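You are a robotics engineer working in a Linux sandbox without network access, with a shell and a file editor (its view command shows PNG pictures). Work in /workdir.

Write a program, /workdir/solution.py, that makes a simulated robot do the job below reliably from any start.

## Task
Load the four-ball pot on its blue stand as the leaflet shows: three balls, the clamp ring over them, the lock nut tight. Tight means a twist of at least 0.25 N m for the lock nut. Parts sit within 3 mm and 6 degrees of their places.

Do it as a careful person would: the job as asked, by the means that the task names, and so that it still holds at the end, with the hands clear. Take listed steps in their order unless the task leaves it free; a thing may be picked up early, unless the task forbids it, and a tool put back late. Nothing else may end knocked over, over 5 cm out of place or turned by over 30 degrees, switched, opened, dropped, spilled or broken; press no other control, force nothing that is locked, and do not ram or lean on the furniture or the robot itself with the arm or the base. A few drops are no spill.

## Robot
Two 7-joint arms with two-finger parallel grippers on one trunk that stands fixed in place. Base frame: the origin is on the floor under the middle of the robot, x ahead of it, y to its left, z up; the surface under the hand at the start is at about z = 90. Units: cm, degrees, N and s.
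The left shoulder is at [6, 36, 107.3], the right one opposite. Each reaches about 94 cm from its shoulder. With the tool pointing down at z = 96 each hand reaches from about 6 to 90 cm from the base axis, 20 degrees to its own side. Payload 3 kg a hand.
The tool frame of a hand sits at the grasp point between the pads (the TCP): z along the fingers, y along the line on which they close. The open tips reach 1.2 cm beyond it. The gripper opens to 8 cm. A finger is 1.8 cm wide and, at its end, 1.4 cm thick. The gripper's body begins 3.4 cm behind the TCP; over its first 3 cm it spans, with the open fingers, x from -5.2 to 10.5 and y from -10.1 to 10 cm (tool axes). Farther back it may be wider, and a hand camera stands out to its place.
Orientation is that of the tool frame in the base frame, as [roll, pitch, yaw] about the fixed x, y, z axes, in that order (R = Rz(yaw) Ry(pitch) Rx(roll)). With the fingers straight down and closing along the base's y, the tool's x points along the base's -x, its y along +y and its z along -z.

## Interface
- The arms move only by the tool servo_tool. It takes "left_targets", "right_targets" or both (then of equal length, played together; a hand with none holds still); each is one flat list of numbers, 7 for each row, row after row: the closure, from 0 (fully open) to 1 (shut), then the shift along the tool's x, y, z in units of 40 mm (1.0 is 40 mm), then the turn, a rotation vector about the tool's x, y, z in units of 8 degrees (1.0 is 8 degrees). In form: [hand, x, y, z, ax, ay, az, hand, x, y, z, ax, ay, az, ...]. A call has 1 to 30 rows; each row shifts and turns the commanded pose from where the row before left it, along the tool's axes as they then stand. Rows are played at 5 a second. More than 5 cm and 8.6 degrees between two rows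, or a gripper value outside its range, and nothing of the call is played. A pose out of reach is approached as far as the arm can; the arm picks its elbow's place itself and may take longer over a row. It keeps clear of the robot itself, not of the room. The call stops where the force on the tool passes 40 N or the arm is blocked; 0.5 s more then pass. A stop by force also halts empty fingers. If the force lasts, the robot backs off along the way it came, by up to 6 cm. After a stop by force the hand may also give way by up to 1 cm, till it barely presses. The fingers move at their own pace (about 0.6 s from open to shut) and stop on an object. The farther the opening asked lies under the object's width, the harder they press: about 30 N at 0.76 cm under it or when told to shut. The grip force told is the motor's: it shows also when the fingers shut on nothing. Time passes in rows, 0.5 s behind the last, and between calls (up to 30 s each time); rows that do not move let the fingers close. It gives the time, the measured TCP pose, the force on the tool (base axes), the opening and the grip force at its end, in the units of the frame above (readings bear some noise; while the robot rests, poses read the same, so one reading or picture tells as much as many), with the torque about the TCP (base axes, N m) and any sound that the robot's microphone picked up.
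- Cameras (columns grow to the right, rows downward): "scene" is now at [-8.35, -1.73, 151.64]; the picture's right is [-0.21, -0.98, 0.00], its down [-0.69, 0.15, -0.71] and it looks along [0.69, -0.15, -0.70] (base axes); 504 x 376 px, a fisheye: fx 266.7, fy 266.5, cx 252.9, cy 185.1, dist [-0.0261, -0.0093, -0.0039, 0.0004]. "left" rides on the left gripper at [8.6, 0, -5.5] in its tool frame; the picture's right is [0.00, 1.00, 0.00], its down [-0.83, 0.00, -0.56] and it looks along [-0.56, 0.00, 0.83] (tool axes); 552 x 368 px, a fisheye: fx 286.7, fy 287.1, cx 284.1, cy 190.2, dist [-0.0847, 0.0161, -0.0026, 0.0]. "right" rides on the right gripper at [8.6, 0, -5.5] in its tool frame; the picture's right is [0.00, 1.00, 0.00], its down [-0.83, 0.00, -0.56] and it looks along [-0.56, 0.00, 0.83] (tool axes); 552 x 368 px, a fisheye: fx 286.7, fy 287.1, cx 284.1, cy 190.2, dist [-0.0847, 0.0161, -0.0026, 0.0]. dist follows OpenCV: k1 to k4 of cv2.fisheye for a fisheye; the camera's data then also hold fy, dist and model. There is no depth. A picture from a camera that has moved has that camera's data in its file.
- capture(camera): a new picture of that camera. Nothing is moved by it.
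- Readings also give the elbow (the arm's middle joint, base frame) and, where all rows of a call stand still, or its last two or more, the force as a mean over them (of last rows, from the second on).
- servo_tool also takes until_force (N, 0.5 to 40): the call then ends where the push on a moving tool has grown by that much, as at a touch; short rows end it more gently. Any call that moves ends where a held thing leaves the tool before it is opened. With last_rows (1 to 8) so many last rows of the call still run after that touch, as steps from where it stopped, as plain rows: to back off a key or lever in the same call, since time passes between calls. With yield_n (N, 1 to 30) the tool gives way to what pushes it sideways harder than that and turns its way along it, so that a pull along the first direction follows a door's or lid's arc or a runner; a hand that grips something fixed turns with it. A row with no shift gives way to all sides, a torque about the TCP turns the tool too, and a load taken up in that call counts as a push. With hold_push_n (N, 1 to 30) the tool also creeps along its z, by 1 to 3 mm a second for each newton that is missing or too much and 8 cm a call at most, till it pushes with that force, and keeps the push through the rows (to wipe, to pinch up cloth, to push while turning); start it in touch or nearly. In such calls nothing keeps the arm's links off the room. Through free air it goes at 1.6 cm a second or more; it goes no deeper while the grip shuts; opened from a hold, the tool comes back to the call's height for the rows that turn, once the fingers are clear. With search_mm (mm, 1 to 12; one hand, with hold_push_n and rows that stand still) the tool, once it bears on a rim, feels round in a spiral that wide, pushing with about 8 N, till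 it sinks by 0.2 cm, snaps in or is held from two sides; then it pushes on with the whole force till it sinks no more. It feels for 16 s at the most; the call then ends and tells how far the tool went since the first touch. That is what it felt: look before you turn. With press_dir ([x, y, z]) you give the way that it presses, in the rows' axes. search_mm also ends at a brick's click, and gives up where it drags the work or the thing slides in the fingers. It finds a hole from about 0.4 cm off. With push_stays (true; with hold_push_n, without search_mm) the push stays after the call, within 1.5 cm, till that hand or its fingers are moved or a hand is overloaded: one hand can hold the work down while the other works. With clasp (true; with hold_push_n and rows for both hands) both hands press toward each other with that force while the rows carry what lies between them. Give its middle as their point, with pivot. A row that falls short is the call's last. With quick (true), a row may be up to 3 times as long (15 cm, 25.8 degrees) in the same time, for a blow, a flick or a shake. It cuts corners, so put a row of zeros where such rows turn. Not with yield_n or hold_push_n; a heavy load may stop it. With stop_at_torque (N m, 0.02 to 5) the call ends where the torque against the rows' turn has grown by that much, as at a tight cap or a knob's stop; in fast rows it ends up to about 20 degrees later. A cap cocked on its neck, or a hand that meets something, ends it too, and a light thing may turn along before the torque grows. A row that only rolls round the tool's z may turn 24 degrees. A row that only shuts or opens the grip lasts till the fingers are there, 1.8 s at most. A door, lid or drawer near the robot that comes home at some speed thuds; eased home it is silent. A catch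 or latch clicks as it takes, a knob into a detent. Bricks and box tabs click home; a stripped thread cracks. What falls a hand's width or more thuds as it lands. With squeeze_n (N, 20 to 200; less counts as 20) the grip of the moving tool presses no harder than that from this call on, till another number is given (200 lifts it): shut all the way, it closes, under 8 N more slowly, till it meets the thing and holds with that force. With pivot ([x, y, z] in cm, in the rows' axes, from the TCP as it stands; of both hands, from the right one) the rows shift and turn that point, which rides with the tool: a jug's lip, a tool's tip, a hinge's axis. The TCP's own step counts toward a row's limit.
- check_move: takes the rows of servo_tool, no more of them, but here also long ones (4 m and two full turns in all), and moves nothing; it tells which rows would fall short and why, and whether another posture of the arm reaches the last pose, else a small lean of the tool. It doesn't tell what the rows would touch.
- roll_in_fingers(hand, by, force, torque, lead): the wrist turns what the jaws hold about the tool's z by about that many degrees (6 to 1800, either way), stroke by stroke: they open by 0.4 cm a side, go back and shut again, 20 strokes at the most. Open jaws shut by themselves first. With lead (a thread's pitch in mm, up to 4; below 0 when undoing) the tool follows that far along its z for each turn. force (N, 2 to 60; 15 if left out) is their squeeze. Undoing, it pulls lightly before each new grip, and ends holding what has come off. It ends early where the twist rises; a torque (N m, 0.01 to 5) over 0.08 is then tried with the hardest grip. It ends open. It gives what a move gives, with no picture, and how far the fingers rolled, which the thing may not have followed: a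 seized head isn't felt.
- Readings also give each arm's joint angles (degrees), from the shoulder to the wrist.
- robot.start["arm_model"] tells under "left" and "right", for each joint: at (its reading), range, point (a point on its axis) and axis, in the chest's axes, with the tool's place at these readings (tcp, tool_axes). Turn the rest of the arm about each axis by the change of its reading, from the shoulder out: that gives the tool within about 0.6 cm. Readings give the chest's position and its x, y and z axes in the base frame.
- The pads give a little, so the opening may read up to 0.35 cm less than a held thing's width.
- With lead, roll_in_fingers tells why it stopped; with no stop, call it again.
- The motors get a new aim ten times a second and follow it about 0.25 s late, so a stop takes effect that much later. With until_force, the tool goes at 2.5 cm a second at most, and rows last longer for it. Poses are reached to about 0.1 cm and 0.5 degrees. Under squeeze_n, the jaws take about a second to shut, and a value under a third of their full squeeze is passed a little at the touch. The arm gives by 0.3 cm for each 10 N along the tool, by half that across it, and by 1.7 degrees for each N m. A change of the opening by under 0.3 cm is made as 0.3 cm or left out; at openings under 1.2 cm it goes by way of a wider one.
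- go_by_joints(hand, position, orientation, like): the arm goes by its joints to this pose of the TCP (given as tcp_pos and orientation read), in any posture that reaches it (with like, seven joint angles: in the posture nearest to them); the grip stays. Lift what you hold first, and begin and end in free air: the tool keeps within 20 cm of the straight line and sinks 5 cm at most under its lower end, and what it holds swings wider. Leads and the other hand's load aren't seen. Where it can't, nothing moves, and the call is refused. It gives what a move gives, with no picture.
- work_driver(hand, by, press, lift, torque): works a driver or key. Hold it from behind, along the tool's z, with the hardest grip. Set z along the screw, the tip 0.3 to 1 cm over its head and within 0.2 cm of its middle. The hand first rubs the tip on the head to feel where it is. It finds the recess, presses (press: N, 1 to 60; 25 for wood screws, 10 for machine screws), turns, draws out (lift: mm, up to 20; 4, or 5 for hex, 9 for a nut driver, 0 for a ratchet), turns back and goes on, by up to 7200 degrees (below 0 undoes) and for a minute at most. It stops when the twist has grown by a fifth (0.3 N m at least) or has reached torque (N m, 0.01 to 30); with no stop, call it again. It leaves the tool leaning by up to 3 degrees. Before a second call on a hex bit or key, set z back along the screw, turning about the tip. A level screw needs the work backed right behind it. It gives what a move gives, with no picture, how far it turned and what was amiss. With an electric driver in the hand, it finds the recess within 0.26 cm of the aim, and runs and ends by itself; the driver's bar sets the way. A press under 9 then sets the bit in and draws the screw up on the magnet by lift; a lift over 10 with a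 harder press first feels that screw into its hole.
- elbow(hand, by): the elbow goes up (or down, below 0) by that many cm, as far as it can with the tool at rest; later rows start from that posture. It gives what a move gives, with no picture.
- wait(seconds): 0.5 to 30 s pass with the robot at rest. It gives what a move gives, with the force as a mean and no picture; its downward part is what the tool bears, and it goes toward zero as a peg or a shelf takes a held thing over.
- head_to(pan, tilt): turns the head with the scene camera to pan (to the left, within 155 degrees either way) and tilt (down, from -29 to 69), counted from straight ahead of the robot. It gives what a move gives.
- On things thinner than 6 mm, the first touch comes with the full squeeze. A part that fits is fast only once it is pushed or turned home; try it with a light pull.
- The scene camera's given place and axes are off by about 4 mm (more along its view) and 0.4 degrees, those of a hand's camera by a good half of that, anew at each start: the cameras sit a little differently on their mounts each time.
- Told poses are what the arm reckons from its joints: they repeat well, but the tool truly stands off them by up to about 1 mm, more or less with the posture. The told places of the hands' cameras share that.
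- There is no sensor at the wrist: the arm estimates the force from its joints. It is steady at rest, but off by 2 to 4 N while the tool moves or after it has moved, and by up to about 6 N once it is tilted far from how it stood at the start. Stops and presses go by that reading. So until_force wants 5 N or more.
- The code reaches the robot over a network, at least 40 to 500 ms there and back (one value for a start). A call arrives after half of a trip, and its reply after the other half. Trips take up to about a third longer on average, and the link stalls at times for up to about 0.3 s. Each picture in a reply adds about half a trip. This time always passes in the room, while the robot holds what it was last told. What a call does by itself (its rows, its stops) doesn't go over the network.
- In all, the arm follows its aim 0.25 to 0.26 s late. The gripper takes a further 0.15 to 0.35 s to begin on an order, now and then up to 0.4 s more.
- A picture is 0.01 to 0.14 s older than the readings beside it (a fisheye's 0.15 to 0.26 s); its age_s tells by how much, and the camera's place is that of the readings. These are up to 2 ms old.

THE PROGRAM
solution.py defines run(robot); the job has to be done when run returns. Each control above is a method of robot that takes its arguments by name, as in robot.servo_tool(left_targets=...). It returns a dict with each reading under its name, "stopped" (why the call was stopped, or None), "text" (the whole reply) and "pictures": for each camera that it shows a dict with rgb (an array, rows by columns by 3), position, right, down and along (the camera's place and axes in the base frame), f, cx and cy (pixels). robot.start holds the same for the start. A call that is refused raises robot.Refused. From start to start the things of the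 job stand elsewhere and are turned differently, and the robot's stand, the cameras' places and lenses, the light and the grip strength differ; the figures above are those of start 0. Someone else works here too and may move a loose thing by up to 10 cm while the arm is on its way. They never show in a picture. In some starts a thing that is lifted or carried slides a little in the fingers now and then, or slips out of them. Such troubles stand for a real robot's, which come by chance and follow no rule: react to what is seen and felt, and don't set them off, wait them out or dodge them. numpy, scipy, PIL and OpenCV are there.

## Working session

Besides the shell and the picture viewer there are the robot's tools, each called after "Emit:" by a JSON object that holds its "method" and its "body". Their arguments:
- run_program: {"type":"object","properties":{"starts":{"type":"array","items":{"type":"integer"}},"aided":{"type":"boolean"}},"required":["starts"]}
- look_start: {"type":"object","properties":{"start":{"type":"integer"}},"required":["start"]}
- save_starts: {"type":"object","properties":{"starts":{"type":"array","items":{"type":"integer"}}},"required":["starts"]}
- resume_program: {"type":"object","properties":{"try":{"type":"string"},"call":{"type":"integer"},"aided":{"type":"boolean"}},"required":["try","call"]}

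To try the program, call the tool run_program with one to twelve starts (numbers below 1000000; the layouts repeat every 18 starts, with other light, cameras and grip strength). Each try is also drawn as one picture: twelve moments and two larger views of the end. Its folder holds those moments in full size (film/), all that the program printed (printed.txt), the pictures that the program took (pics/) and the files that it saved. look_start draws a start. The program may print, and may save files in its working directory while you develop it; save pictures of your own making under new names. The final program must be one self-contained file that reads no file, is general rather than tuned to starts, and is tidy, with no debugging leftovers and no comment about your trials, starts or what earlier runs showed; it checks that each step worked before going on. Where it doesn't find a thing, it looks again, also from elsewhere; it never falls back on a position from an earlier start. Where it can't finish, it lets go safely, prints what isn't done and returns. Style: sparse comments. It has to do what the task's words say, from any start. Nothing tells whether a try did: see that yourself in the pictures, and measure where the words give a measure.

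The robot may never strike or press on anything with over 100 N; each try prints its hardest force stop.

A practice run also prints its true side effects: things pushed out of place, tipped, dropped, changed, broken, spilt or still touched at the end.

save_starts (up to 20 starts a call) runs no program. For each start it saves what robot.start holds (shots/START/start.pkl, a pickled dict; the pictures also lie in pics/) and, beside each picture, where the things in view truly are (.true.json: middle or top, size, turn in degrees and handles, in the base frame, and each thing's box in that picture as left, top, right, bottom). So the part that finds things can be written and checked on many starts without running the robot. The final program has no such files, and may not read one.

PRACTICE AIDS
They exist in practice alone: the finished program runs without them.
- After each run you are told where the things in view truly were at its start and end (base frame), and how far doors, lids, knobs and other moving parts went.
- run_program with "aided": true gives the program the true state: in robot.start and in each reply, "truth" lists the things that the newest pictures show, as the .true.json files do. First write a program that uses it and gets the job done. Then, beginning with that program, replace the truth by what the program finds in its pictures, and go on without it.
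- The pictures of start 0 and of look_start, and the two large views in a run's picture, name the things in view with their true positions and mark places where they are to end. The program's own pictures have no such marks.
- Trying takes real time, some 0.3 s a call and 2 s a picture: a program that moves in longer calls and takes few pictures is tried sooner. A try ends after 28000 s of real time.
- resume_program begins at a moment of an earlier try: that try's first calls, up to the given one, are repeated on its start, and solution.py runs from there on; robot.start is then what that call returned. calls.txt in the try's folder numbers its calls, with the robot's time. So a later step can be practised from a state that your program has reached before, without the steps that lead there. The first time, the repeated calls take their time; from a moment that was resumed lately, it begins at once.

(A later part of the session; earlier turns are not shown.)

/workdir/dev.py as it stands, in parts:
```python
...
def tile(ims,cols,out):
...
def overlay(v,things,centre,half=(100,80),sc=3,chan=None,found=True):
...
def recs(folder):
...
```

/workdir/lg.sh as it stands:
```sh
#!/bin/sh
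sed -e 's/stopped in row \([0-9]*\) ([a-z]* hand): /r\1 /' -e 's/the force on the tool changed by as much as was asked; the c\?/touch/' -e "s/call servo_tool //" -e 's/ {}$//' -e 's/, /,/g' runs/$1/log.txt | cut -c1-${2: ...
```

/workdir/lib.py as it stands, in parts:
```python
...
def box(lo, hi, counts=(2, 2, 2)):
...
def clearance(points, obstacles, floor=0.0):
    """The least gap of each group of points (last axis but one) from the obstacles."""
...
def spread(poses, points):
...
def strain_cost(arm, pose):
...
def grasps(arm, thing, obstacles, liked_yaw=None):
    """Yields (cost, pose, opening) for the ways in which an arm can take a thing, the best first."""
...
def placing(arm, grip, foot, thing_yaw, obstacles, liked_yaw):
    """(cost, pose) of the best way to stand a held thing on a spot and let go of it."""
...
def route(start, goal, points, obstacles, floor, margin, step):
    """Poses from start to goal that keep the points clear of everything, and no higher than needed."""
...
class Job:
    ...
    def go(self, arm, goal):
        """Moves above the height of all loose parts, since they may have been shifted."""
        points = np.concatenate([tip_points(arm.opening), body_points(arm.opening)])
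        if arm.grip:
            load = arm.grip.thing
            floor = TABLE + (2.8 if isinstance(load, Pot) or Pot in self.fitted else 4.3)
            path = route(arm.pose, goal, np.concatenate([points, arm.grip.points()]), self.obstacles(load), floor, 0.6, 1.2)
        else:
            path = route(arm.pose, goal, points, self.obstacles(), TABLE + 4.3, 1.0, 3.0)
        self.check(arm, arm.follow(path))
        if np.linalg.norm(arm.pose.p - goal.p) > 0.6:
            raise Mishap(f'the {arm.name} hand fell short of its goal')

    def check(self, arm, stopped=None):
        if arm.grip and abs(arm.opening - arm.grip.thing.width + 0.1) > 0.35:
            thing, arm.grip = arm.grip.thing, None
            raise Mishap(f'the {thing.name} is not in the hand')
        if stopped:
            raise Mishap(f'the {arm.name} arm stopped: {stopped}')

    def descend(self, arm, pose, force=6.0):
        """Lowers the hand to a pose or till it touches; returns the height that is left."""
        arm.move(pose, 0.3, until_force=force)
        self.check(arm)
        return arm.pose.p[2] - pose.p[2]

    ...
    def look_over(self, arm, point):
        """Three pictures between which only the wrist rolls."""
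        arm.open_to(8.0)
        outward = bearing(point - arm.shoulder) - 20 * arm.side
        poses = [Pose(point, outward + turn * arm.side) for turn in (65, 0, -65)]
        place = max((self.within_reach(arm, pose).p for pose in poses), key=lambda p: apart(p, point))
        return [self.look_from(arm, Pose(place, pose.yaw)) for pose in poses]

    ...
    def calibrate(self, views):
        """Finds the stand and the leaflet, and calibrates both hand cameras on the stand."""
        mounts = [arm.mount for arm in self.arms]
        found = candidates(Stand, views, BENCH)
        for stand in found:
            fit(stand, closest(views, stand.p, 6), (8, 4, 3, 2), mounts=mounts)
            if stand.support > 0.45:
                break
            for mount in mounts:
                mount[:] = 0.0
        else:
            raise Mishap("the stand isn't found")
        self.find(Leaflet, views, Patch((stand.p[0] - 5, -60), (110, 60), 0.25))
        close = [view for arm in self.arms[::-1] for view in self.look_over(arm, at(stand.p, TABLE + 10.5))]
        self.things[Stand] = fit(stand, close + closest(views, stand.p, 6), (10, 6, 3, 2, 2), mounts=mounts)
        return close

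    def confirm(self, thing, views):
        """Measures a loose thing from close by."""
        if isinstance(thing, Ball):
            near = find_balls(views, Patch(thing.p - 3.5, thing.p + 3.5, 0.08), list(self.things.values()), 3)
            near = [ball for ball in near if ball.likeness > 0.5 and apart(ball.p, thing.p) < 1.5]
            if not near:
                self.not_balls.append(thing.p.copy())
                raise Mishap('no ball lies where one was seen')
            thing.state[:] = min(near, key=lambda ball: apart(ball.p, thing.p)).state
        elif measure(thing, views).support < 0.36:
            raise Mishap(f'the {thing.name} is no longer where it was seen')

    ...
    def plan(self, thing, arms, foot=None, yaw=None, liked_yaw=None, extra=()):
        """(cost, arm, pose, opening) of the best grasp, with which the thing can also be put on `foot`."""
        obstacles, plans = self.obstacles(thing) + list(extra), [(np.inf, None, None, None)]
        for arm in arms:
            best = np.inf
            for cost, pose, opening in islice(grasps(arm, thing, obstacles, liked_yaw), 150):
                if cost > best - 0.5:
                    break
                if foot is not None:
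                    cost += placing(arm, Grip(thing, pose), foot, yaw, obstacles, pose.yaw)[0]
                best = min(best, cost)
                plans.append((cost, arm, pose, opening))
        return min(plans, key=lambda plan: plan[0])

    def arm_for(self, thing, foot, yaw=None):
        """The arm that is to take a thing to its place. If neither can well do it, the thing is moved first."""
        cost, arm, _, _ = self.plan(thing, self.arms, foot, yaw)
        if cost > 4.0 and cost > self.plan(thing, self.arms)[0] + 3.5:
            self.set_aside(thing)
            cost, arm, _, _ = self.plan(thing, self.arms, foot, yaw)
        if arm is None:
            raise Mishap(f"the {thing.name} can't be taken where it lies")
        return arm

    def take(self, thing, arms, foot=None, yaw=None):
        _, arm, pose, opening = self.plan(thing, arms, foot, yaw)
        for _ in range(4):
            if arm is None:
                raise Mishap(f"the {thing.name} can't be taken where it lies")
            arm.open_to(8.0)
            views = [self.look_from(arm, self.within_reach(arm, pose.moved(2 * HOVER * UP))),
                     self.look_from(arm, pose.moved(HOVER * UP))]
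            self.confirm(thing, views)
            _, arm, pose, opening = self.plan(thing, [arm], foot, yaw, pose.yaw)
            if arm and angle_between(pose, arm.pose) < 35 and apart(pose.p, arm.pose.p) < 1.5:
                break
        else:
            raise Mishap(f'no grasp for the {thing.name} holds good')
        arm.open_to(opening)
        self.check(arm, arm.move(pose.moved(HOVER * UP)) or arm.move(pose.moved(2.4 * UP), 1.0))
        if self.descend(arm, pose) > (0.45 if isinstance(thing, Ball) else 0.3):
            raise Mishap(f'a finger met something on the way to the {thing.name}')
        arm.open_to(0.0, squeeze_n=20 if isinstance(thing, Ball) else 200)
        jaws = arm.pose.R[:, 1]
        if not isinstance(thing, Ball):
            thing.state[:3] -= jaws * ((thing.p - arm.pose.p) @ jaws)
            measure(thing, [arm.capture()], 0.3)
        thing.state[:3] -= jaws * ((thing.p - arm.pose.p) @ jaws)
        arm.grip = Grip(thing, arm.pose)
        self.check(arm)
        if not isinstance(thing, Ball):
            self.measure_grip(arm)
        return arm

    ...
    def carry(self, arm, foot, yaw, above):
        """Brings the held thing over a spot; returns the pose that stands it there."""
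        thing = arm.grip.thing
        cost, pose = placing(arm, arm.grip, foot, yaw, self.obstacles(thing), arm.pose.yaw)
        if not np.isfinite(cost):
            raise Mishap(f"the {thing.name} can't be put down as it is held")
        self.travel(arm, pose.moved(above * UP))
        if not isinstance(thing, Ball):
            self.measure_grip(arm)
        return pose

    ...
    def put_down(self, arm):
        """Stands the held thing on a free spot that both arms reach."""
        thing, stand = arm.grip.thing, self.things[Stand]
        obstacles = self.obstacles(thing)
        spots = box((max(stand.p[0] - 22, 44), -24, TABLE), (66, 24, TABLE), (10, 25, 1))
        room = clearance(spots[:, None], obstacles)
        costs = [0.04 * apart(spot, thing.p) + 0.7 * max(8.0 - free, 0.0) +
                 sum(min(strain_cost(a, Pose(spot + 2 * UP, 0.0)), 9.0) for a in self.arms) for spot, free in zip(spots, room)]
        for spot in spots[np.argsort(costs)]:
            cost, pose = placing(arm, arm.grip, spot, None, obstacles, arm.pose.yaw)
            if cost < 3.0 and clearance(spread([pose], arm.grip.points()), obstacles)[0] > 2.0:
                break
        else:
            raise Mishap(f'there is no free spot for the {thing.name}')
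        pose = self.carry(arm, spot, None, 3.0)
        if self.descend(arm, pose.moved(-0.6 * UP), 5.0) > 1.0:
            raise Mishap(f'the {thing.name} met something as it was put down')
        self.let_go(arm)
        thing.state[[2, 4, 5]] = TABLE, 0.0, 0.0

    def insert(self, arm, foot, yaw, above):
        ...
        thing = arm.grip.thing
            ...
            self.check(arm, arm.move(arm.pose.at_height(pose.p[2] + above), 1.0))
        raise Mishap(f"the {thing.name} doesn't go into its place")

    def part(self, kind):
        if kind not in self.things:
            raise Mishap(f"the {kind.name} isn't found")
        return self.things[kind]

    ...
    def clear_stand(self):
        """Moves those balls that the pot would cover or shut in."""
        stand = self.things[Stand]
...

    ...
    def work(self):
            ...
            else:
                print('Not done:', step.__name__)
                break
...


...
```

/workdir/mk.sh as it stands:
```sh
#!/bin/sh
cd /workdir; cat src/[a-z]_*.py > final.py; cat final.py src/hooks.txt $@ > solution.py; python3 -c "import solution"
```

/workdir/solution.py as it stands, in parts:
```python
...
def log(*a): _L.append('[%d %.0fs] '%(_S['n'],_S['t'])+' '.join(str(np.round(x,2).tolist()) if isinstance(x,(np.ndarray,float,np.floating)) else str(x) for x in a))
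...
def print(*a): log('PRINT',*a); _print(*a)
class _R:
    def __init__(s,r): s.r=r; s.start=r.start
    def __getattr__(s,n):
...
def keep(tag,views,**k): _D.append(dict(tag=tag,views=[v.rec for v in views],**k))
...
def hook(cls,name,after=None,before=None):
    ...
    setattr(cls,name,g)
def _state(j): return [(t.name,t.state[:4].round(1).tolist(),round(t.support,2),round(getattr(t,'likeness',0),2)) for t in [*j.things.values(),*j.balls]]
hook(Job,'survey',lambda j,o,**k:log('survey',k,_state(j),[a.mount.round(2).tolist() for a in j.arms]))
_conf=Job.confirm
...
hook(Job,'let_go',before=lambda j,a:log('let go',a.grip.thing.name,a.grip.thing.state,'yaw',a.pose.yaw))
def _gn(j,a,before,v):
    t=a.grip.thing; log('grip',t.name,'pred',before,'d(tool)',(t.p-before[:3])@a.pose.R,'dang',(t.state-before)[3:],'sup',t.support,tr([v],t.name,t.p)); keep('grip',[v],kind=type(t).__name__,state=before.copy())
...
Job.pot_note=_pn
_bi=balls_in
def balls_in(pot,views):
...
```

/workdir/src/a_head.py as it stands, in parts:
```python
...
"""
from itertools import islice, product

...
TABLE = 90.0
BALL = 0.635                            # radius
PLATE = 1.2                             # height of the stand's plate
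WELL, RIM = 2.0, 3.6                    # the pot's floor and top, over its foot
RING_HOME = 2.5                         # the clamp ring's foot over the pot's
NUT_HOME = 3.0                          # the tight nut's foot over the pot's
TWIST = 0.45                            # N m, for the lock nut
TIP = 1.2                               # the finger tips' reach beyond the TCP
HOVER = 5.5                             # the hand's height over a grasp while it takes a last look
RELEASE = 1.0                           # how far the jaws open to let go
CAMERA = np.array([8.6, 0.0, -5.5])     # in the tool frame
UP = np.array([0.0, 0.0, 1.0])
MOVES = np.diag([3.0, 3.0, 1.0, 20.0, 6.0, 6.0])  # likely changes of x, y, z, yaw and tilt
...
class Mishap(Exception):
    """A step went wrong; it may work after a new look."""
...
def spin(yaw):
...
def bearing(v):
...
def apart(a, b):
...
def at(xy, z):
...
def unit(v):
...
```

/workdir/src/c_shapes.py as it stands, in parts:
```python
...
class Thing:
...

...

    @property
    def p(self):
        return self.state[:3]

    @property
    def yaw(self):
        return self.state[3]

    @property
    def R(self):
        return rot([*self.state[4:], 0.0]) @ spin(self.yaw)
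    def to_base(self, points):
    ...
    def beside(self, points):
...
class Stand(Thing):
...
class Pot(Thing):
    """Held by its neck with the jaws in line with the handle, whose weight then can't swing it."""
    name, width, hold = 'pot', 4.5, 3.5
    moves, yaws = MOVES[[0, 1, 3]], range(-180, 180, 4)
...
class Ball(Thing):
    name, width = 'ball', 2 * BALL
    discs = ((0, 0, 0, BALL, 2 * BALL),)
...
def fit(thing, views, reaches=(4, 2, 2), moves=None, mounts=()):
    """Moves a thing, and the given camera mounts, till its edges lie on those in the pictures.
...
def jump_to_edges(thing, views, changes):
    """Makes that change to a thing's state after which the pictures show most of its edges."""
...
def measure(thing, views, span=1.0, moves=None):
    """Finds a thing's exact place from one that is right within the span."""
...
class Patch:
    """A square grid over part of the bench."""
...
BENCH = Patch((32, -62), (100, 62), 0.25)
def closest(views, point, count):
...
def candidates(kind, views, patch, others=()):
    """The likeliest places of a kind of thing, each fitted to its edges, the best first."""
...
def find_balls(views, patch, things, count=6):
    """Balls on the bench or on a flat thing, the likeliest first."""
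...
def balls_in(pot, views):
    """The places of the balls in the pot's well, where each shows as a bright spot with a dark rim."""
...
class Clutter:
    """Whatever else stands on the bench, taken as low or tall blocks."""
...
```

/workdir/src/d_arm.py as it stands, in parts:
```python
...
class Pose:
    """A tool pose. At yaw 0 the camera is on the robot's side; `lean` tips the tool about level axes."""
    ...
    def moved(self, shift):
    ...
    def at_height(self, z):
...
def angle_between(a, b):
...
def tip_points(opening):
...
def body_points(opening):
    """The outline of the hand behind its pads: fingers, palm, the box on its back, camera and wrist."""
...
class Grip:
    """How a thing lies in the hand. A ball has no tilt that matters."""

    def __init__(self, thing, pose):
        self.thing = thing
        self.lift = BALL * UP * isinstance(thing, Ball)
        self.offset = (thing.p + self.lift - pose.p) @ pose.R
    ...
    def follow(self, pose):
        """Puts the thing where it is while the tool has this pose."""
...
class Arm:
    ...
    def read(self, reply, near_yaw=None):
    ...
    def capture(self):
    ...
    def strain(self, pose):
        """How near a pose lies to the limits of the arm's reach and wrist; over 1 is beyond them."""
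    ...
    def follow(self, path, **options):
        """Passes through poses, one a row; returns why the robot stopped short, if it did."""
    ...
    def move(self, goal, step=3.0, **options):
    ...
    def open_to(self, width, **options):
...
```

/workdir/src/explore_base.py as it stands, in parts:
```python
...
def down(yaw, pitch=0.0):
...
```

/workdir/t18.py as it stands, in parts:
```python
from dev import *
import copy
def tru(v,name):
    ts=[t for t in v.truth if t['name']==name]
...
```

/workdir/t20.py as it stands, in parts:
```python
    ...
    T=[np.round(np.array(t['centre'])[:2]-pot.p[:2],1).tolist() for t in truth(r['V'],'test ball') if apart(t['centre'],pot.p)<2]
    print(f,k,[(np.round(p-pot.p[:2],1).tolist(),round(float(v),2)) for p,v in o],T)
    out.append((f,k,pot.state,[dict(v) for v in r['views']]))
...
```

```bash
cd /workdir && cp -r src src_bak1 && cat > src/f_job.py <<'E'
# ---------------------------------------------------------------- the job

class Job:
    def __init__(self, robot):
        self.robot = robot
        self.arms = [Arm(robot, 'left'), Arm(robot, 'right')]
        self.things, self.fitted, self.astray = {}, set(), set()
        self.balls, self.not_balls, self.loaded = [], [], []
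        self.clutter, self.tight = None, False

    def obstacles(self, but=None):
        return [o for o in (*self.things.values(), *self.balls, self.clutter) if o is not None and o is not but]

    def part(self, kind):
        if kind not in self.things:
            raise Mishap(f"the {kind.name} isn't found")
        return self.things[kind]

    # -- moving

    def travel(self, arm, goal):
        for other in self.arms:
            if other is not arm and apart(other.pose.p, other.home.p) > 1:
                self.go(other, other.home)
        self.go(arm, goal)

    def go(self, arm, goal):
        """Moves above the height of all loose parts, since they may have been shifted."""
        points = np.concatenate([tip_points(arm.opening), body_points(arm.opening)])
        if arm.grip:
            load = arm.grip.thing
            floor = TABLE + (2.8 if isinstance(load, Pot) or Pot in self.fitted else 4.3)
            points = np.concatenate([points, arm.grip.points()])
            path = route(arm.pose, goal, points, self.obstacles(load), floor, 0.6, 1.2)
        else:
            path = route(arm.pose, goal, points, self.obstacles(), TABLE + 4.3, 1.0, 3.0)
        self.check(arm, arm.follow(path))
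        if np.linalg.norm(arm.pose.p - goal.p) > 0.6:
            raise Mishap(f'the {arm.name} hand fell short of its goal')

    def check(self, arm, stopped=None):
        if arm.grip and abs(arm.opening - arm.grip.width) > 0.3:
            thing = arm.grip.thing
            arm.open_to(0.0)
            if arm.opening > 0.5:
                arm.grip.width = arm.opening
                raise Mishap(f'the {thing.name} has turned in the fingers')
            arm.grip = None
            self.astray.add(type(thing))
            raise Mishap(f'the {thing.name} has slipped out of the fingers')
        if stopped:
            raise Mishap(f'the {arm.name} arm stopped: {stopped}')

    def descend(self, arm, pose, step=0.3):
        """Lowers the hand to a pose or till it touches; returns the height that is left."""
        arm.move(pose, step, until_force=6.0)
        self.check(arm)
        return arm.pose.p[2] - pose.p[2]

    def within_reach(self, arm, pose):
        back = -at(unit((pose.p - arm.shoulder)[:2]), 0.0)
        for _ in range(30):
            if arm.strain(pose) < 0.9 and clearance(spread([pose], body_points(8.0)), self.obstacles())[0] > 1.5:
                break
            pose = pose.moved(0.5 * back)
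        return pose

    # -- looking

    def look_from(self, arm, pose):
        self.travel(arm, pose)
        return arm.capture()

    def look_over(self, arm, point):
        """Three pictures between which only the wrist rolls."""
        arm.open_to(8.0)
        outward = bearing(point - arm.shoulder) - 20 * arm.side
        poses = [Pose(point, outward + turn * arm.side) for turn in (65, 0, -65)]
        place = max((self.within_reach(arm, pose).p for pose in poses), key=lambda p: apart(p, point))
        return [self.look_from(arm, Pose(place, pose.yaw)) for pose in poses]

    def survey(self, thorough):
        stops = [(42, 28, 110, 0), (62, 28, 110, 0), (62, 6, 110, 0), (42, 6, 110, 0)]
        if thorough:
            stops += [(48, 12, 103, -80), (66, 12, 103, -80), (72, 20, 103, 0), (66, 42, 105, 40), (44, 44, 105, 40)]
        views = []
        for arm in self.arms:
            arm.open_to(8.0)
            views += [self.look_from(arm, self.within_reach(arm, Pose((x, y * arm.side, z), yaw * arm.side)))
                      for x, y, z, yaw in stops]
        if Stand not in self.things:
            views += self.calibrate(views)
        loose = [kind for kind in (Nut, Rest, Ring, Pot) if kind not in self.fitted]
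        self.things = {kind: thing for kind, thing in self.things.items() if kind not in loose}
        for kind in loose:
            self.find(kind, views)
        self.survey_balls(views)
        self.clutter = Clutter(views, BENCH, [*self.things.values(), *self.balls])

    def survey_balls(self, views):
        """Keeps as many as are still needed: the likeliest, and of those the nearer to the stand."""
        stand = self.things[Stand]
        found = find_balls(views, BENCH, list(self.things.values()), 14)
        found.sort(key=lambda ball: -ball.likeness / max(apart(ball.p, stand.p) / 30, 1.0) ** 3)
        fresh = [ball for ball in found if all(apart(ball.p, p) > 1.0 for p in self.not_balls)]
        if len(self.not_balls) > 3:
            self.not_balls = []
        self.balls = fresh[:3 - len(self.loaded)]

    def find(self, kind, views, patch=BENCH):
        found = candidates(kind, views, patch, list(self.things.values()))
        if found and found[0].support > 0.33:
            self.things[kind] = found[0]

    def calibrate(self, views):
        """Finds the stand and the leaflet, and calibrates both hand cameras on the stand."""
        mounts = [arm.mount for arm in self.arms]
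        for stand in candidates(Stand, views, BENCH):
            fit(stand, closest(views, stand.p, 6), (8, 4, 3, 2), mounts=mounts)
            if stand.support > 0.45:
                break
            for mount in mounts:
                mount[:] = 0.0
        else:
            raise Mishap("the stand isn't found")
        self.find(Leaflet, views, Patch((stand.p[0] - 5, -60), (110, 60), 0.25))
        close = [view for arm in self.arms[::-1] for view in self.look_over(arm, at(stand.p, TABLE + 10.5))]
        self.things[Stand] = fit(stand, close + closest(views, stand.p, 6), (10, 6, 3, 2, 2), mounts=mounts)
        return close

    def confirm(self, thing, views):
        """Measures a loose thing from close by."""
        if isinstance(thing, Ball):
            near = find_balls(views, Patch(thing.p - 3.5, thing.p + 3.5, 0.08), list(self.things.values()), 3)
            near = [ball for ball in near if ball.likeness > 0.5 and apart(ball.p, thing.p) < 1.5]
            if not near:
                self.not_balls.append(thing.p.copy())
                raise Mishap('no ball lies where one was seen')
            thing.state[:] = min(near, key=lambda ball: apart(ball.p, thing.p)).state
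        elif measure(thing, views).support < 0.36:
            raise Mishap(f'the {thing.name} is no longer where it was seen')

    def watch_grip(self, arm):
        """Sees how the held part lies in the hand now; True if it has slid."""
        held, views = arm.grip.thing, [arm.capture()]
        seen, slides = copy.deepcopy(held), arm.grip.slides(arm.pose)
        jump_to_edges(seen, views, box((-0.6, -0.3, -24), (0.6, 1.2, 24), (13, 16, 17)) @ slides[:3])
        fit(seen, views, (3, 2, 2), slides * [[0.3], [0.5], [6.0], [4.0]])
        self.grip_note(arm, seen, views)
        if seen.support < 0.3:
            raise Mishap(f"the {held.name} doesn't lie well in the fingers")
        if np.linalg.norm(seen.p - held.p) < 0.45 and np.abs(seen.state - held.state)[3:].max() < 6.0:
            return False
        arm.grip = Grip(self.things.setdefault(type(held), held), arm.pose, arm.opening)
        held.state[:] = seen.state
        arm.grip = Grip(held, arm.pose, arm.opening)
        return True

    def grip_note(self, arm, seen, views):
        pass

    def inspect(self, arm, kind=None, height=0.0):
        """Looks at the stand, and checks that the part last fitted stands level at its height over the seat."""
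        stand = self.things[Stand]
        views = self.look_over(arm, at(stand.p, TABLE + 12.0))
        seat = fit(Stand(stand.p, stand.yaw), views)
        if kind:
            foot = seat.p + (PLATE + height) * UP
            seen = fit(measure(kind(foot, seat.yaw), views, 0.4), views, (3, 2, 2), MOVES)
            self.pot_note(seen, views, foot)
            self.things[kind] = seen
            if seen.support < 0.36 or apart(seen.p, foot) > 0.3 or abs(seen.p[2] - foot[2]) > 0.35 or seen.tilt > 5:
                self.fitted.discard(kind)
                self.astray.add(kind)
                raise Mishap(f"the {kind.name} doesn't sit in its place")
            self.things[kind] = fit(kind(at(seen.p, foot[2]), seen.yaw), views)
        return seat, views

    def pot_note(self, pot, views, foot):
        pass

    # -- handling

    def plan(self, thing, arms, foot=None, yaw=None, liked_yaw=None, extra=()):
        """(cost, arm, pose, opening) of the best grasp, with which the thing can also be put on `foot`."""
        obstacles, plans = self.obstacles(thing) + list(extra), [(np.inf, None, None, None)]
        for arm in arms:
            best = np.inf
            for cost, pose, opening in islice(grasps(arm, thing, obstacles, liked_yaw), 150):
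                if cost > best - 0.5:
                    break
                if foot is not None:
                    cost += placing(arm, Grip(thing, pose), foot, yaw, obstacles, pose.yaw)[0]
                best = min(best, cost)
                plans.append((cost, arm, pose, opening))
        return min(plans, key=lambda plan: plan[0])

    def arm_for(self, thing, foot, yaw=None):
        """The arm that is to take a thing to its place. If neither can well do it, the thing is moved first."""
        cost, arm, _, _ = self.plan(thing, self.arms, foot, yaw)
        if cost > 4.0 and cost > self.plan(thing, self.arms)[0] + 3.5:
            self.set_aside(thing)
            cost, arm, _, _ = self.plan(thing, self.arms, foot, yaw)
        if arm is None:
            raise Mishap(f"the {thing.name} can't be taken where it lies")
        return arm

    def take(self, thing, arms, foot=None, yaw=None):
        ball = isinstance(thing, Ball)
        _, arm, pose, opening = self.plan(thing, arms, foot, yaw)
        for _ in range(4):
            if arm is None:
                raise Mishap(f"the {thing.name} can't be taken where it lies")
            arm.open_to(8.0)
            views = [self.look_from(arm, self.within_reach(arm, pose.moved(2 * HOVER * UP))),
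                     self.look_from(arm, pose.moved(HOVER * UP))]
            self.confirm(thing, views)
            _, arm, pose, opening = self.plan(thing, [arm], foot, yaw, pose.yaw)
            if arm and angle_between(pose, arm.pose) < 35 and apart(pose.p, arm.pose.p) < 1.5:
                break
        else:
            raise Mishap(f'no grasp for the {thing.name} holds good')
        arm.open_to(opening)
        self.check(arm, arm.move(pose.moved(HOVER * UP)) or arm.move(pose.moved(2.4 * UP), 1.0))
        if self.descend(arm, pose) > (0.45 if ball else 0.3):
            raise Mishap(f'a finger met something on the way to the {thing.name}')
        arm.open_to(0.0, squeeze_n=20 if ball else 200)
        jaws = arm.pose.R[:, 1]
        thing.state[:3] -= jaws * ((thing.middle - arm.pose.p) @ jaws)
        if abs(arm.opening - thing.width + 0.1) > 0.3 or not (ball or measure(thing, [arm.capture()], 0.3).support > 0.3):
            arm.open_to(opening)
            raise Mishap(f"the fingers haven't closed on the {thing.name}")
        thing.state[:3] -= jaws * ((thing.middle - arm.pose.p) @ jaws)
        arm.grip = Grip(thing, arm.pose, arm.opening)
        return arm

    def let_go(self, arm):
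        arm.grip = None
        arm.open_to(arm.opening + RELEASE)
        self.check(arm, arm.move(arm.pose.moved(4.0 * UP), 1.0))

    def carry(self, arm, foot, yaw, above):
        """Brings the held thing over a spot; returns the pose that stands it there."""
        thing = arm.grip.thing
        cost, pose = placing(arm, arm.grip, foot, yaw, self.obstacles(thing), arm.pose.yaw)
        if not np.isfinite(cost):
            raise Mishap(f"the {thing.name} can't be put down as it is held")
        self.travel(arm, pose.moved(above * UP))
        return pose

    def set_aside(self, thing):
        self.put_down(self.take(thing, self.arms))

    def put_down(self, arm):
        """Stands the held thing on a free spot that both arms reach."""
        thing, stand = arm.grip.thing, self.things[Stand]
        obstacles = self.obstacles(thing)
        spots = box((max(stand.p[0] - 22, 44), -24, TABLE), (66, 24, TABLE), (10, 25, 1))
        costs = [0.04 * apart(spot, thing.p) + 0.7 * max(8.0 - free, 0.0) +
                 sum(min(strain_cost(a, Pose(spot + 2 * UP, 0.0)), 9.0) for a in self.arms)
                 for spot, free in zip(spots, clearance(spots[:, None], obstacles))]
        for spot in spots[np.argsort(costs)]:
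            cost, pose = placing(arm, arm.grip, spot, None, obstacles, arm.pose.yaw)
            if cost < 3.0 and clearance(spread([pose], arm.grip.points()), obstacles)[0] > 2.0:
                break
        else:
            raise Mishap(f'there is no free spot for the {thing.name}')
        self.descend(arm, self.carry(arm, spot, None, 3.0).moved(-0.6 * UP))
        self.let_go(arm)
        thing.state[[2, 4, 5]] = TABLE, 0.0, 0.0

    def insert(self, arm, foot, yaw, above, lowest=TABLE):
        """Lowers the held part into its place, and lets go of it once it is down. The TCP stays over `lowest`."""
        thing = arm.grip.thing
        pose = self.carry(arm, foot, yaw, above)
        for hop in HOPS:
            if self.watch_grip(arm):
                pose = self.carry(arm, foot, yaw, above)
            goal = pose.at_height(max(pose.p[2], lowest)).moved(spin(pose.yaw) @ [*hop, 0.0])
            self.check(arm, arm.move(goal.at_height(pose.p[2] + above)))
            left = self.descend(arm, goal.moved(-0.4 * UP), 0.15) - 0.4
            if left < -0.3:
                raise Mishap(f'nothing bears the {thing.name} in its place')
            if left < 0.25:
                self.let_go(arm)
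                self.fitted.add(type(thing))
                return
            self.check(arm, arm.move(arm.pose.at_height(pose.p[2] + above), 1.0))
        raise Mishap(f"the {thing.name} doesn't go into its place")

    # -- the steps

    def clear_stand(self):
        """Moves those balls that the pot would cover or shut in."""
        stand = self.things[Stand]
        seated = Pot(stand.p + PLATE * UP, stand.yaw)
        for ball in sorted(self.balls, key=lambda ball: self.plan(ball, self.arms)[0]):
            later = np.inf if seated.beside(ball.p) < 1.2 else self.plan(ball, self.arms, extra=[seated])[0]
            if later > 4.0 and later > self.plan(ball, self.arms)[0] + 1.5:
                self.set_aside(ball)

    def seat_pot(self):
        self.clear_stand()
        pot, stand = self.part(Pot), self.things[Stand]
        arm = self.arm_for(pot, stand.p + PLATE * UP, stand.yaw)
        seat, _ = self.inspect(arm)
        foot = seat.p + PLATE * UP
        self.insert(self.take(pot, [arm], foot, seat.yaw), foot, seat.yaw, 2.7)
        self.inspect(arm, Pot)

    def count_balls(self, arm):
        _, views = self.inspect(arm, Pot)
        self.loaded = [p for p, v in balls_in(self.things[Pot], views)[:len(self.loaded) + 1] if v > 0.03]

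    def load_ball(self):
        pot, before = self.things[Pot], len(self.loaded)
        cost, ball = min(((self.plan(ball, self.arms)[0], ball) for ball in self.balls),
                         key=lambda option: option[0], default=(np.inf, None))
        if not np.isfinite(cost):
            self.not_balls += [ball.p for ball in self.balls]
            raise Mishap('no ball is found that can be taken')
        gap = -np.sum([p - pot.p[:2] for p in self.loaded] or [[1.0, 0.0]], 0)
        foot = at(pot.p[:2] + 0.6 * unit(gap), pot.p[2] + RIM + 0.1)
        arm = self.take(ball, [self.arm_for(ball, foot)], foot)
        pose = self.carry(arm, foot, None, 1.2)
        self.descend(arm, pose.at_height(pot.p[2] + RIM + TIP + 0.2))
        self.let_go(arm)
        self.balls.remove(ball)
        self.count_balls(arm)
        if len(self.loaded) <= before:
            raise Mishap("the ball isn't seen in the pot")

    def fit_ring(self):
        ring = self.part(Ring)
        arm = self.arm_for(ring, self.things[Pot].p + RING_HOME * UP)
        self.count_balls(arm)
        if len(self.loaded) < 3:
            raise Mishap('a ball is missing from the pot')
        pot = self.things[Pot]
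        foot = pot.p + RING_HOME * UP
        self.insert(self.take(ring, [arm], foot), foot, None, 1.5, pot.p[2] + RIM + TIP)

    def set_nut(self):
        nut = self.part(Nut)
        arm = self.arm_for(nut, self.things[Pot].p + RIM * UP)
        _, views = self.inspect(arm, Ring, RING_HOME)
        foot = measure(self.things[Pot], views, 0.4).p + RIM * UP
        self.insert(self.take(nut, [arm], foot), foot, None, 1.6)

    def tighten(self):
        pot = self.things[Pot]
        arm = min(self.arms, key=lambda arm: arm.strain(Pose(pot.p, bearing(pot.p - arm.shoulder))))
        self.inspect(arm, Nut, RIM)
        nut = self.things[Nut]
        pose = Pose(nut.p + 1.7 * UP, bearing(nut.p - arm.shoulder) - 42 * arm.side)
        self.travel(arm, pose.moved(3.0 * UP))
        self.descend(arm, pose)
        for _ in range(3):
            reply = arm.read(self.robot.roll_in_fingers(hand=arm.name, by=720, force=15, torque=TWIST, lead=2.0))
            if reply['stopped']:
                break
        arm.open_to(8.0)
        arm.move(arm.pose.moved(4.0 * UP), 1.0)
        self.inspect(arm, Nut, NUT_HOME)
        self.tight = True

    def steps_left(self):
        steps = ((self.seat_pot, 'seating the pot', Pot in self.fitted),
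                 (self.load_ball, 'loading the balls', len(self.loaded) == 3),
                 (self.fit_ring, 'fitting the clamp ring', Ring in self.fitted),
                 (self.set_nut, 'setting the lock nut on', Nut in self.fitted),
                 (self.tighten, 'tightening the lock nut', self.tight))
        return [(step, name) for step, name, done in steps if not done]

    def free_hands(self):
        for arm in self.arms:
            if arm.grip:
                self.put_down(arm)
            elif arm.pose.p[2] < TABLE + 8:
                arm.move(arm.pose.moved(4.0 * UP), 1.0)

    def work(self):
        mishaps, fresh = 0, False
        while self.steps_left() and mishaps < 6:
            try:
                if not fresh:
                    self.free_hands()
                    self.survey(thorough=mishaps > 1)
                    fresh = True
                self.steps_left()[0][0]()
                mishaps = 0
            except (Mishap, self.robot.Refused) as mishap:
                print(f'While {self.steps_left()[0][1]}: {mishap}.')
                mishaps, fresh = mishaps + 1, False
        self.free_hands()
        for arm in self.arms:
            self.go(arm, arm.home)
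        print('Not done: ' + ', '.join(name for _, name in self.steps_left()) if self.steps_left() else 'Done.')


def run(robot):
    Job(robot).work()
E
python3 - <<'E'
def sub(p,a,b):
    s=open(p).read(); assert a in s,(p,a); open(p,'w').write(s.replace(a,b))
sub('src/f_job.py',"        arm.grip = Grip(self.things.setdefault(type(held), held), arm.pose, arm.opening)\n","")
sub('src/a_head.py',"from itertools import","import copy\nfrom itertools import")
sub('src/a_head.py',"CAMERA = ","HOPS = 0.15 * np.array([(0, 0), (-1, 0), (1, 0), (0, 1), (0, -1), (-2, 0), (2, 0), (0, 2), (0, -2)])\nCAMERA = ")
sub('src/c_shapes.py',"""    @property
    def R(self):""","""    @property
    def tilt(self):
        return float(np.linalg.norm(self.state[4:]))

    @property
    def middle(self):
        return self.to_base(self.height / 2 * UP)

    @property
    def R(self):""")
sub('src/c_shapes.py',"name, width, hold = 'pot', 4.5, 3.5","name, width, height, hold = 'pot', 4.5, RIM, 3.5")
sub('src/c_shapes.py',"name, width = 'ball', 2 * BALL","name, width, height = 'ball', 2 * BALL, 2 * BALL")
sub('src/d_arm.py',"""    def __init__(self, thing, pose):
        self.thing = thing
""","""    def __init__(self, thing, pose, width=None):
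        self.thing, self.width = thing, width
""")
sub('src/hooks.txt',"class _R:\n    def __init__(s,r): s.r=r; s.start=r.start","class _R:\n    def __init__(s,r): s.r=r; s.start=r.start; s.Refused=r.Refused")
s=open('src/hooks.txt').read()
a=s.index('def _gn('); b=s.index('_bi=balls_in')
s=s[:a]+'''def terr(views,t):
    N={'pot':'ball pot','ball':'test ball'}.get(t.name,t.name); ts=[x for v in views[-1:] for x in (v.rec['truth'] or []) if x['name']==N]
    if not ts: return ''
    c=t.to_base([4.85,0,1.8]) if t.name=='pot' else t.middle
    x=min(ts,key=lambda x:apart(x['centre'],c)); return 'TRUE-own %s yaw %s tilt %s'%((np.array(x['centre'])-c).round(2).tolist(),x['yaw'],x['tilt'])
def _gn(j,a,s,V):
    t=a.grip.thing; log('grip',t.name,'d(tool)',(s.p-t.p)@a.pose.R,'dang',(s.state-t.state)[3:],'sup',s.support,terr(V,t)); keep('grip',V,kind=type(t).__name__,state=t.state.copy())
Job.grip_note=_gn
def _pn(j,t,views,foot): log('seen',t.name,'d',t.p-foot,t.state[3:],'sup',t.support,terr(views,t)); keep('inspect',views,kind=type(t).__name__,state=t.state.copy(),foot=foot)
Job.pot_note=_pn
'''+s[b:]
s=s.replace("hook(Job,'survey',lambda j,o,**k:log('survey',k,_state(j),[a.mount.round(2).tolist() for a in j.arms]))","hook(Job,'survey',lambda j,o,**k:log('survey',k,_state(j)[2:]))")
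s=s.replace("round(float(v),2)) for p,v in o]","round(float(v),3)) for p,v in o]")
s=s.replace("def _state(j): return [(t.name,t.state[:4].round(1).tolist(),round(t.support,2),round(getattr(t,'likeness',0),2))","def _state(j): return ['%s(%.1f,%.1f,%.1f t%.0f s%.2f l%.2f)'%(t.name.split()[-1],*t.p,t.tilt,t.support,getattr(t,'likeness',0))")
open('src/hooks.txt','w').write(s)
E
./mk.sh
```

```text
(no output)
```

Emit:
{"method": "run_program", "body": {"starts": [4], "aided": true}}

```text
start 4: the program ran to its end; ended at 706 s after 459 calls; force stops 0; side effects: none; picture: runs/019_start4/film.png
truly, at the start (base frame, cm): ball pot middle [71.9, -18.3, 91.8], turned -121.0 degrees; test ball middle [67.8, 25.4, 90.6], turned -96.0 degrees; test ball middle [72.8, 15.4, 90.6], turned -27.0 degrees; clamp ring middle [78.7, -1.9, 91.0], turned -128.0 degrees; lock nut middle [59.1, -4.6, 91.0], turned 45.0 degrees; ball rest middle [71.7, 29.5, 91.0], turned -96.0 degrees; filter funnel middle [71.8, -34.5, 93.7], turned -90.0 degrees; yellow membrane cassette middle [62.6, -36.5, 90.5], turned -90.0 degrees; filter funnel middle [71.4, -42.0, 93.7], turned -90.0 degrees; blue membrane cassette middle [62.0, -43.0, 90.5], turned -90.0 degrees; filter funnel middle [71.0, -49.5, 93.7], turned -90.0 degrees
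truly, at the end (base frame, cm): ball pot middle [70.0, 4.3, 93.0], turned -90.0 degrees; clamp ring middle [68.7, 9.7, 95.8], turned -147.0 degrees; lock nut middle [59.1, -4.6, 91.0], turned 45.0 degrees; blue membrane cassette middle [62.0, -43.0, 90.5], turned -90.0 degrees; yellow membrane cassette middle [62.6, -36.5, 90.5], turned -90.0 degrees; red membrane cassette middle [63.2, -49.5, 90.5], turned -90.0 degrees; filter funnel middle [71.4, -42.0, 93.7], turned -90.0 degrees; filter funnel middle [71.0, -49.5, 93.7], turned -90.0 degrees; filter funnel middle [71.8, -34.5, 93.7], turned -90.0 degrees; computer mouse middle [48.0, 77.8, 91.9], turned -95.0 degrees
While fitting the clamp ring: the clamp ring doesn't sit in its place.
While fitting the clamp ring: the clamp ring doesn't sit in its place.
While fitting the clamp ring: the clamp ring isn't found.
While fitting the clamp ring: the clamp ring isn't found.
While fitting the clamp ring: the clamp ring isn't found.
While fitting the clamp ring: the clamp ring isn't found.
While fitting the clamp ring: the clamp ring isn't found.
Not done: fitting the clamp ring, setting the lock nut on, tightening the lock nut
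```

```bash
cd /workdir && ./lg.sh 019_start4 200 | grep -v "^\[.*confirm ball\|let go ball" | head -70
```

```text
[35 51s] survey {'thorough': False} ['nut(59.1,-4.7,90.0 t0 s0.70 l0.97)','rest(71.8,29.6,90.0 t0 s0.66 l0.38)','ring(78.8,-1.9,90.0 t0 s0.67 l0.92)','pot(74.4,-14.1,90.0 t0 s0.68 l0.60)','ball(72.8,1
[41 74s] confirm pot [74.39,-14.13,90.0,-120.86] -> [74.42,-14.21,90.0,-121.16] sup 0.69 TRUE [74.4,-14.14,91.8] yaw -121.0 tilt 0 z [90.0,93.6]
[45 80s] descend [74.42,-14.21,93.5] left 0.02 xy err [0.09,0.01]
[47 82s] took pot right [74.49,-14.18,93.5] yaw -31.0 lean [-0.33,-0.15] op 4.5 offset [-0.01,0.01,3.5]
[49 90s]   {'until_force': 6.0} stopped: r12 touch[55.88,-15.99,93.52] F [-2.2,0.4,-6.2] M [-0.11,-0.18,0.03] op 4.5
[49 90s] descend [55.99,-15.98,92.9] left 0.62 xy err [-0.11,-0.01]
[49 90s] let go pot [55.91,-16.01,90.02,-121.29,0.09,-0.05] yaw -31.0
[64 112s] confirm pot [55.91,-16.01,90.0,-121.29] -> [55.93,-15.88,90.0,-121.12] sup 0.69 TRUE [55.9,-15.94,91.8] yaw -121.0 tilt 0 z [90.0,93.6]
[68 118s] descend [55.93,-15.88,93.5] left -0.07 xy err [0.01,-0.01]
[70 120s] took pot left [55.93,-15.9,93.44] yaw -31.2 lean [-0.31,0.07] op 4.5 offset [0.09,0.01,3.44]
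[72 127s] grip pot d(tool) [-0.61,-0.0,0.35] dang [-0.04,0.01,-4.27] sup 0.51 TRUE-own [0.07,-0.02,-0.03] yaw -90.0 tilt 0
[75 134s]   {'until_force': 6.0} stopped: r21 touch [69.79,9.27,95.16] F [0.8,0.6,-6.0] M [-0.06,0.07,0.12] op 4.5
[75 134s] descend [69.77,9.21,94.62] left 0.54 xy err [0.02,0.06]
[75 134s] let go pot [70.03,9.27,91.34,-90.33,0.1,-0.07] yaw 0.21
[84 144s] seen pot d [-0.05,-0.02,-0.11] [-89.86,-1.56,-0.81] sup 0.5 TRUE-own [0.07,-0.15,-0.03] yaw -90.0 tilt 0
[93 158s] descend [67.46,25.6,91.34] left -0.08 xy err [-0.03,-0.02]
[94 160s] took ball left [67.44,25.59,91.25] yaw -0.1 lean [-0.1,0.2] op 1.15 offset [-0.42,-0.0,0.61]
[96 165s] descend [68.98,9.18,96.2] left 0.1 xy err [-0.01,-0.04]
[105 176s] seen pot d [-0.07,0.12,0.03] [-89.89,0.77,0.91] sup 0.61 TRUE-own [0.04,-0.27,0.03] yaw -90.0 tilt 0
[105 176s] balls in [([-0.68,-0.05],0.065),([0.51,0.23],0.014),([-1.1,-1.1],-0.0)]
[114 190s] descend [84.29,4.27,91.57] left 0.03 xy err [-0.06,-0.03]
[115 192s] took ball left [84.23,4.26,91.64] yaw -180.09 lean [-0.41,-24.2] op 1.12 offset [-0.38,0.0,0.93]
[117 197s] descend [70.95,9.42,96.2] left -0.01 xy err [0.02,0.02]
[126 212s] seen pot d [-0.0,0.05,-0.05] [-90.32,0.5,0.61] sup 0.64 TRUE-own [-0.01,-0.18,0.09] yaw -90.0 tilt 0
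[126 212s] balls in [([-0.82,0.02],0.114),([0.3,-0.47],0.076),([0.16,0.72],0.012)]
[135 228s] descend [72.96,16.12,91.68] left 0.01 xy err [-0.04,0.05]
[136 229s] took ball left [72.99,16.18,91.69] yaw -105.0 lean [-15.26,4.09] op 1.12 offset [-0.46,0.0,1.23]
[138 233s] descend [70.62,10.08,96.2] left -0.02 xy err [-0.03,-0.02]
[147 247s] seen pot d [0.03,-0.0,-0.04] [-90.61,-0.72,0.1] sup 0.65 TRUE-own [0.08,-0.22,-0.02] yaw -90.0 tilt 0
[147 247s] balls in [([-0.75,-0.05],0.115),([0.3,0.65],0.111),([0.3,-0.89],0.084)]
[153 262s] confirm clamp ring [78.77,-1.86,90.0,0.0] -> [78.94,-1.76,90.0,0.0] sup 0.48 TRUE [78.7,-1.9,91.0] yaw -128.0 tilt 0 z [90.0,92.1]
[157 268s] descend [78.94,-1.76,92.0] left 0.04 xy err [-0.05,-0.02]
[159 270s] took clamp ring right [78.95,-1.78,92.02] yaw 22.42 lean [3.29,-7.19] op 3.56 offset [0.33,-0.01,1.99]
[161 278s]   {'until_force': 6.0} stopped: r13 touch[55.99,6.04,92.03] F [-1.2,0.2,-0.2] M [-0.04,-0.23,0.07] op 3.56
[161 278s] descend [56.06,6.01,91.42] left 0.61 xy err [-0.07,0.03]
[161 278s] let go clamp ring [55.95,6.03,90.01,0.0,0.04,-0.09] yaw 22.42
[171 300s] seen pot d [-0.01,0.05,-0.02] [-90.45,0.13,-0.23] sup 0.56 TRUE-own [0.07,-0.2,0.03] yaw -90.0 tilt 0
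[171 300s] balls in [([-0.75,-0.05],0.118),([0.3,-0.75],0.111),([0.44,0.93],0.082)]
[176 307s] confirm clamp ring [55.95,6.03,90.0,0.0] -> [55.86,6.08,90.0,0.0] sup 0.42 TRUE [55.8,5.9,91.0] yaw -128.0 tilt 0 z [90.0,92.1]
[180 314s] descend [55.86,6.08,92.0] left -0.06 xy err [-0.03,-0.0]
[182 315s] took clamp ring left [55.83,6.08,91.94] yaw -30.2 lean [0.32,0.16] op 3.53 offset [0.0,-0.0,1.94]
[184 319s] grip clamp ring d(tool) [-0.96,0.0,0.55] dang [-0.0,-1.07,-1.84] sup 0.49 TRUE-own [0.07,-0.1,-0.03] yaw -128.0 tilt 1
[187 324s]   {'until_force': 6.0} stopped: r10 touch [69.22,9.63,96.75] F [1.4,-0.1,-1.4] M [0.1,-0.01,0.12] op 3.53
[187 324s] descend [69.21,9.67,95.83] left 0.92 xy err [0.01,-0.04]
[189 325s] grip clamp ring d(tool) [-0.63,-0.0,0.29] dang [-0.0,-1.0,-1.72] sup 0.43 TRUE-own [-0.74,0.4,0.58] yaw -128.0 tilt 2
[192 330s]   {'until_force': 6.0} stopped: r11 touch [68.68,10.05,96.77] F [1.4,1.1,0.6] M [-0.02,0.04,0.23] op 3.53
[192 330s] descend [68.63,10.01,96.19] left 0.58 xy err [0.05,0.04]
[192 330s] let go clamp ring [69.88,9.37,93.88,-0.02,0.15,-0.34] yaw -30.22
[201 343s] seen clamp ring d [0.1,0.03,0.18] [-80.64,-6.39,1.93] sup 0.25 TRUE-own [-9.88,6.37,-3.92] yaw -151.0 tilt 180
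[201 343s] PRINT While fitting the clamp ring: the clamp ring doesn't sit in its place.
[220 368s] survey {'thorough': False} ['pot(69.9,9.2,91.2 t0 s0.56 l0.00)','nut(59.1,-4.5,90.0 t0 s0.57 l0.93)','rest(71.7,29.6,90.0 t0 s0.63 l0.38)','ring(60.3,15.8,90.0 t0 s0.48 l0.92)']
[226 383s] confirm clamp ring [60.25,15.81,90.0,0.0] -> [60.3,15.96,90.0,0.0] sup 0.39 TRUE [60.2,15.7,91.0] yaw -151.0 tilt 180 z [90.0,92.1]
[230 389s] descend [60.3,15.96,92.0] left 0.07 xy err [-0.07,0.01]
[232 391s] took clamp ring left [60.23,15.97,92.09] yaw -22.5 lean [-0.05,0.13] op 3.56 offset [-0.06,0.0,2.09]
[234 396s]   {'until_force': 6.0} stopped: r12 touch [55.96,15.98,92.07] F [0.4,0.5,-0.2] M [-0.08,-0.02,0.21] op 3.56
[234 396s] descend [55.96,16.02,91.49] left 0.58 xy err [0.0,-0.04]
[234 396s] let go clamp ring [56.02,15.95,89.98,-0.0,-0.04,-0.09] yaw -22.5
[243 410s] seen pot d [0.03,0.06,-0.05] [-90.12,0.8,0.35] sup 0.72 
[243 410s] balls in [([-0.75,0.02],0.132),([0.3,0.58],0.126),([0.3,-0.61],0.108)]
[248 418s] confirm clamp ring [56.02,15.95,90.0,-0.0] -> [55.97,16.13,90.0,-0.0] sup 0.36 
[252 426s] descend [55.97,16.13,92.0] left -0.03 xy err [0.05,0.02]
[254 427s] took clamp ring left [56.02,16.14,91.98] yaw -22.6 lean [0.02,0.32] op 3.53 offset [-0.06,0.0,1.98]
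[256 432s] grip clamp ring d(tool) [0.14,-0.0,-0.24] dang [0.05,5.85,14.06] sup 0.32 TRUE-own [-0.0,0.02,-0.04] yaw -149.0 tilt 180
[259 436s]   {'until_force': 6.0} stopped: r6 touch [69.72,9.33,96.53] F [0.9,0.0,0.3] M [0.01,0.1,0.01] op 3.53
[259 436s] descend [69.71,9.37,95.6] left 0.93 xy err [0.01,-0.04]
[261 437s] grip clamp ring d(tool) [0.23,0.0,0.98] dang [0.0,2.94,7.1] sup 0.48 TRUE-own [-0.14,-0.03,-0.17] yaw -147.0 tilt 169
[264 442s]   {'until_force': 6.0} stopped: r9 touch [69.25,9.5,97.03] F [1.8,2.0,-0.4] M [-0.09,0.09,0.07] op 3.53
[264 442s] descend [69.2,9.58,95.94] left 1.09 xy err [0.05,-0.08]
[266 443s] grip clamp ring d(tool) [-1.18,0.0,0.73] dang [-0.01,-0.75,-1.8] sup 0.36 TRUE-own [-0.39,0.07,0.76] yaw -146.0 tilt 162
[269 448s]   {'until_force': 6.0} stopped: r13 touch [68.33,9.95,96.87] F [1.2,0.4,-0.6] M [-0.03,0.03,0.08] op 3.53
```

```bash
cd /workdir && cat > t27.py <<'E'
from dev import *
R=recs(sys.argv[1]); ims=[]
for r in R:
    if r.get('kind')==sys.argv[2] and (len(sys.argv)<4 or r['tag'] in sys.argv[3]):
        v=r['V'][-1]; t=r['thing']
        im=overlay(v,[t],t.p+UP*1.2,(80,75),2,chan=lambda v:np.clip(v.shade*350+215,0,255)); cv2.putText(im,'%s %d'%(r['tag'],v.n),(3,12),0,.45,(255,255,0)); ims.append(im)
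tile(ims[:12],4,'v/a.png')
E
python3 t27.py 019_start4 Ring
```

```text
(no output)
```

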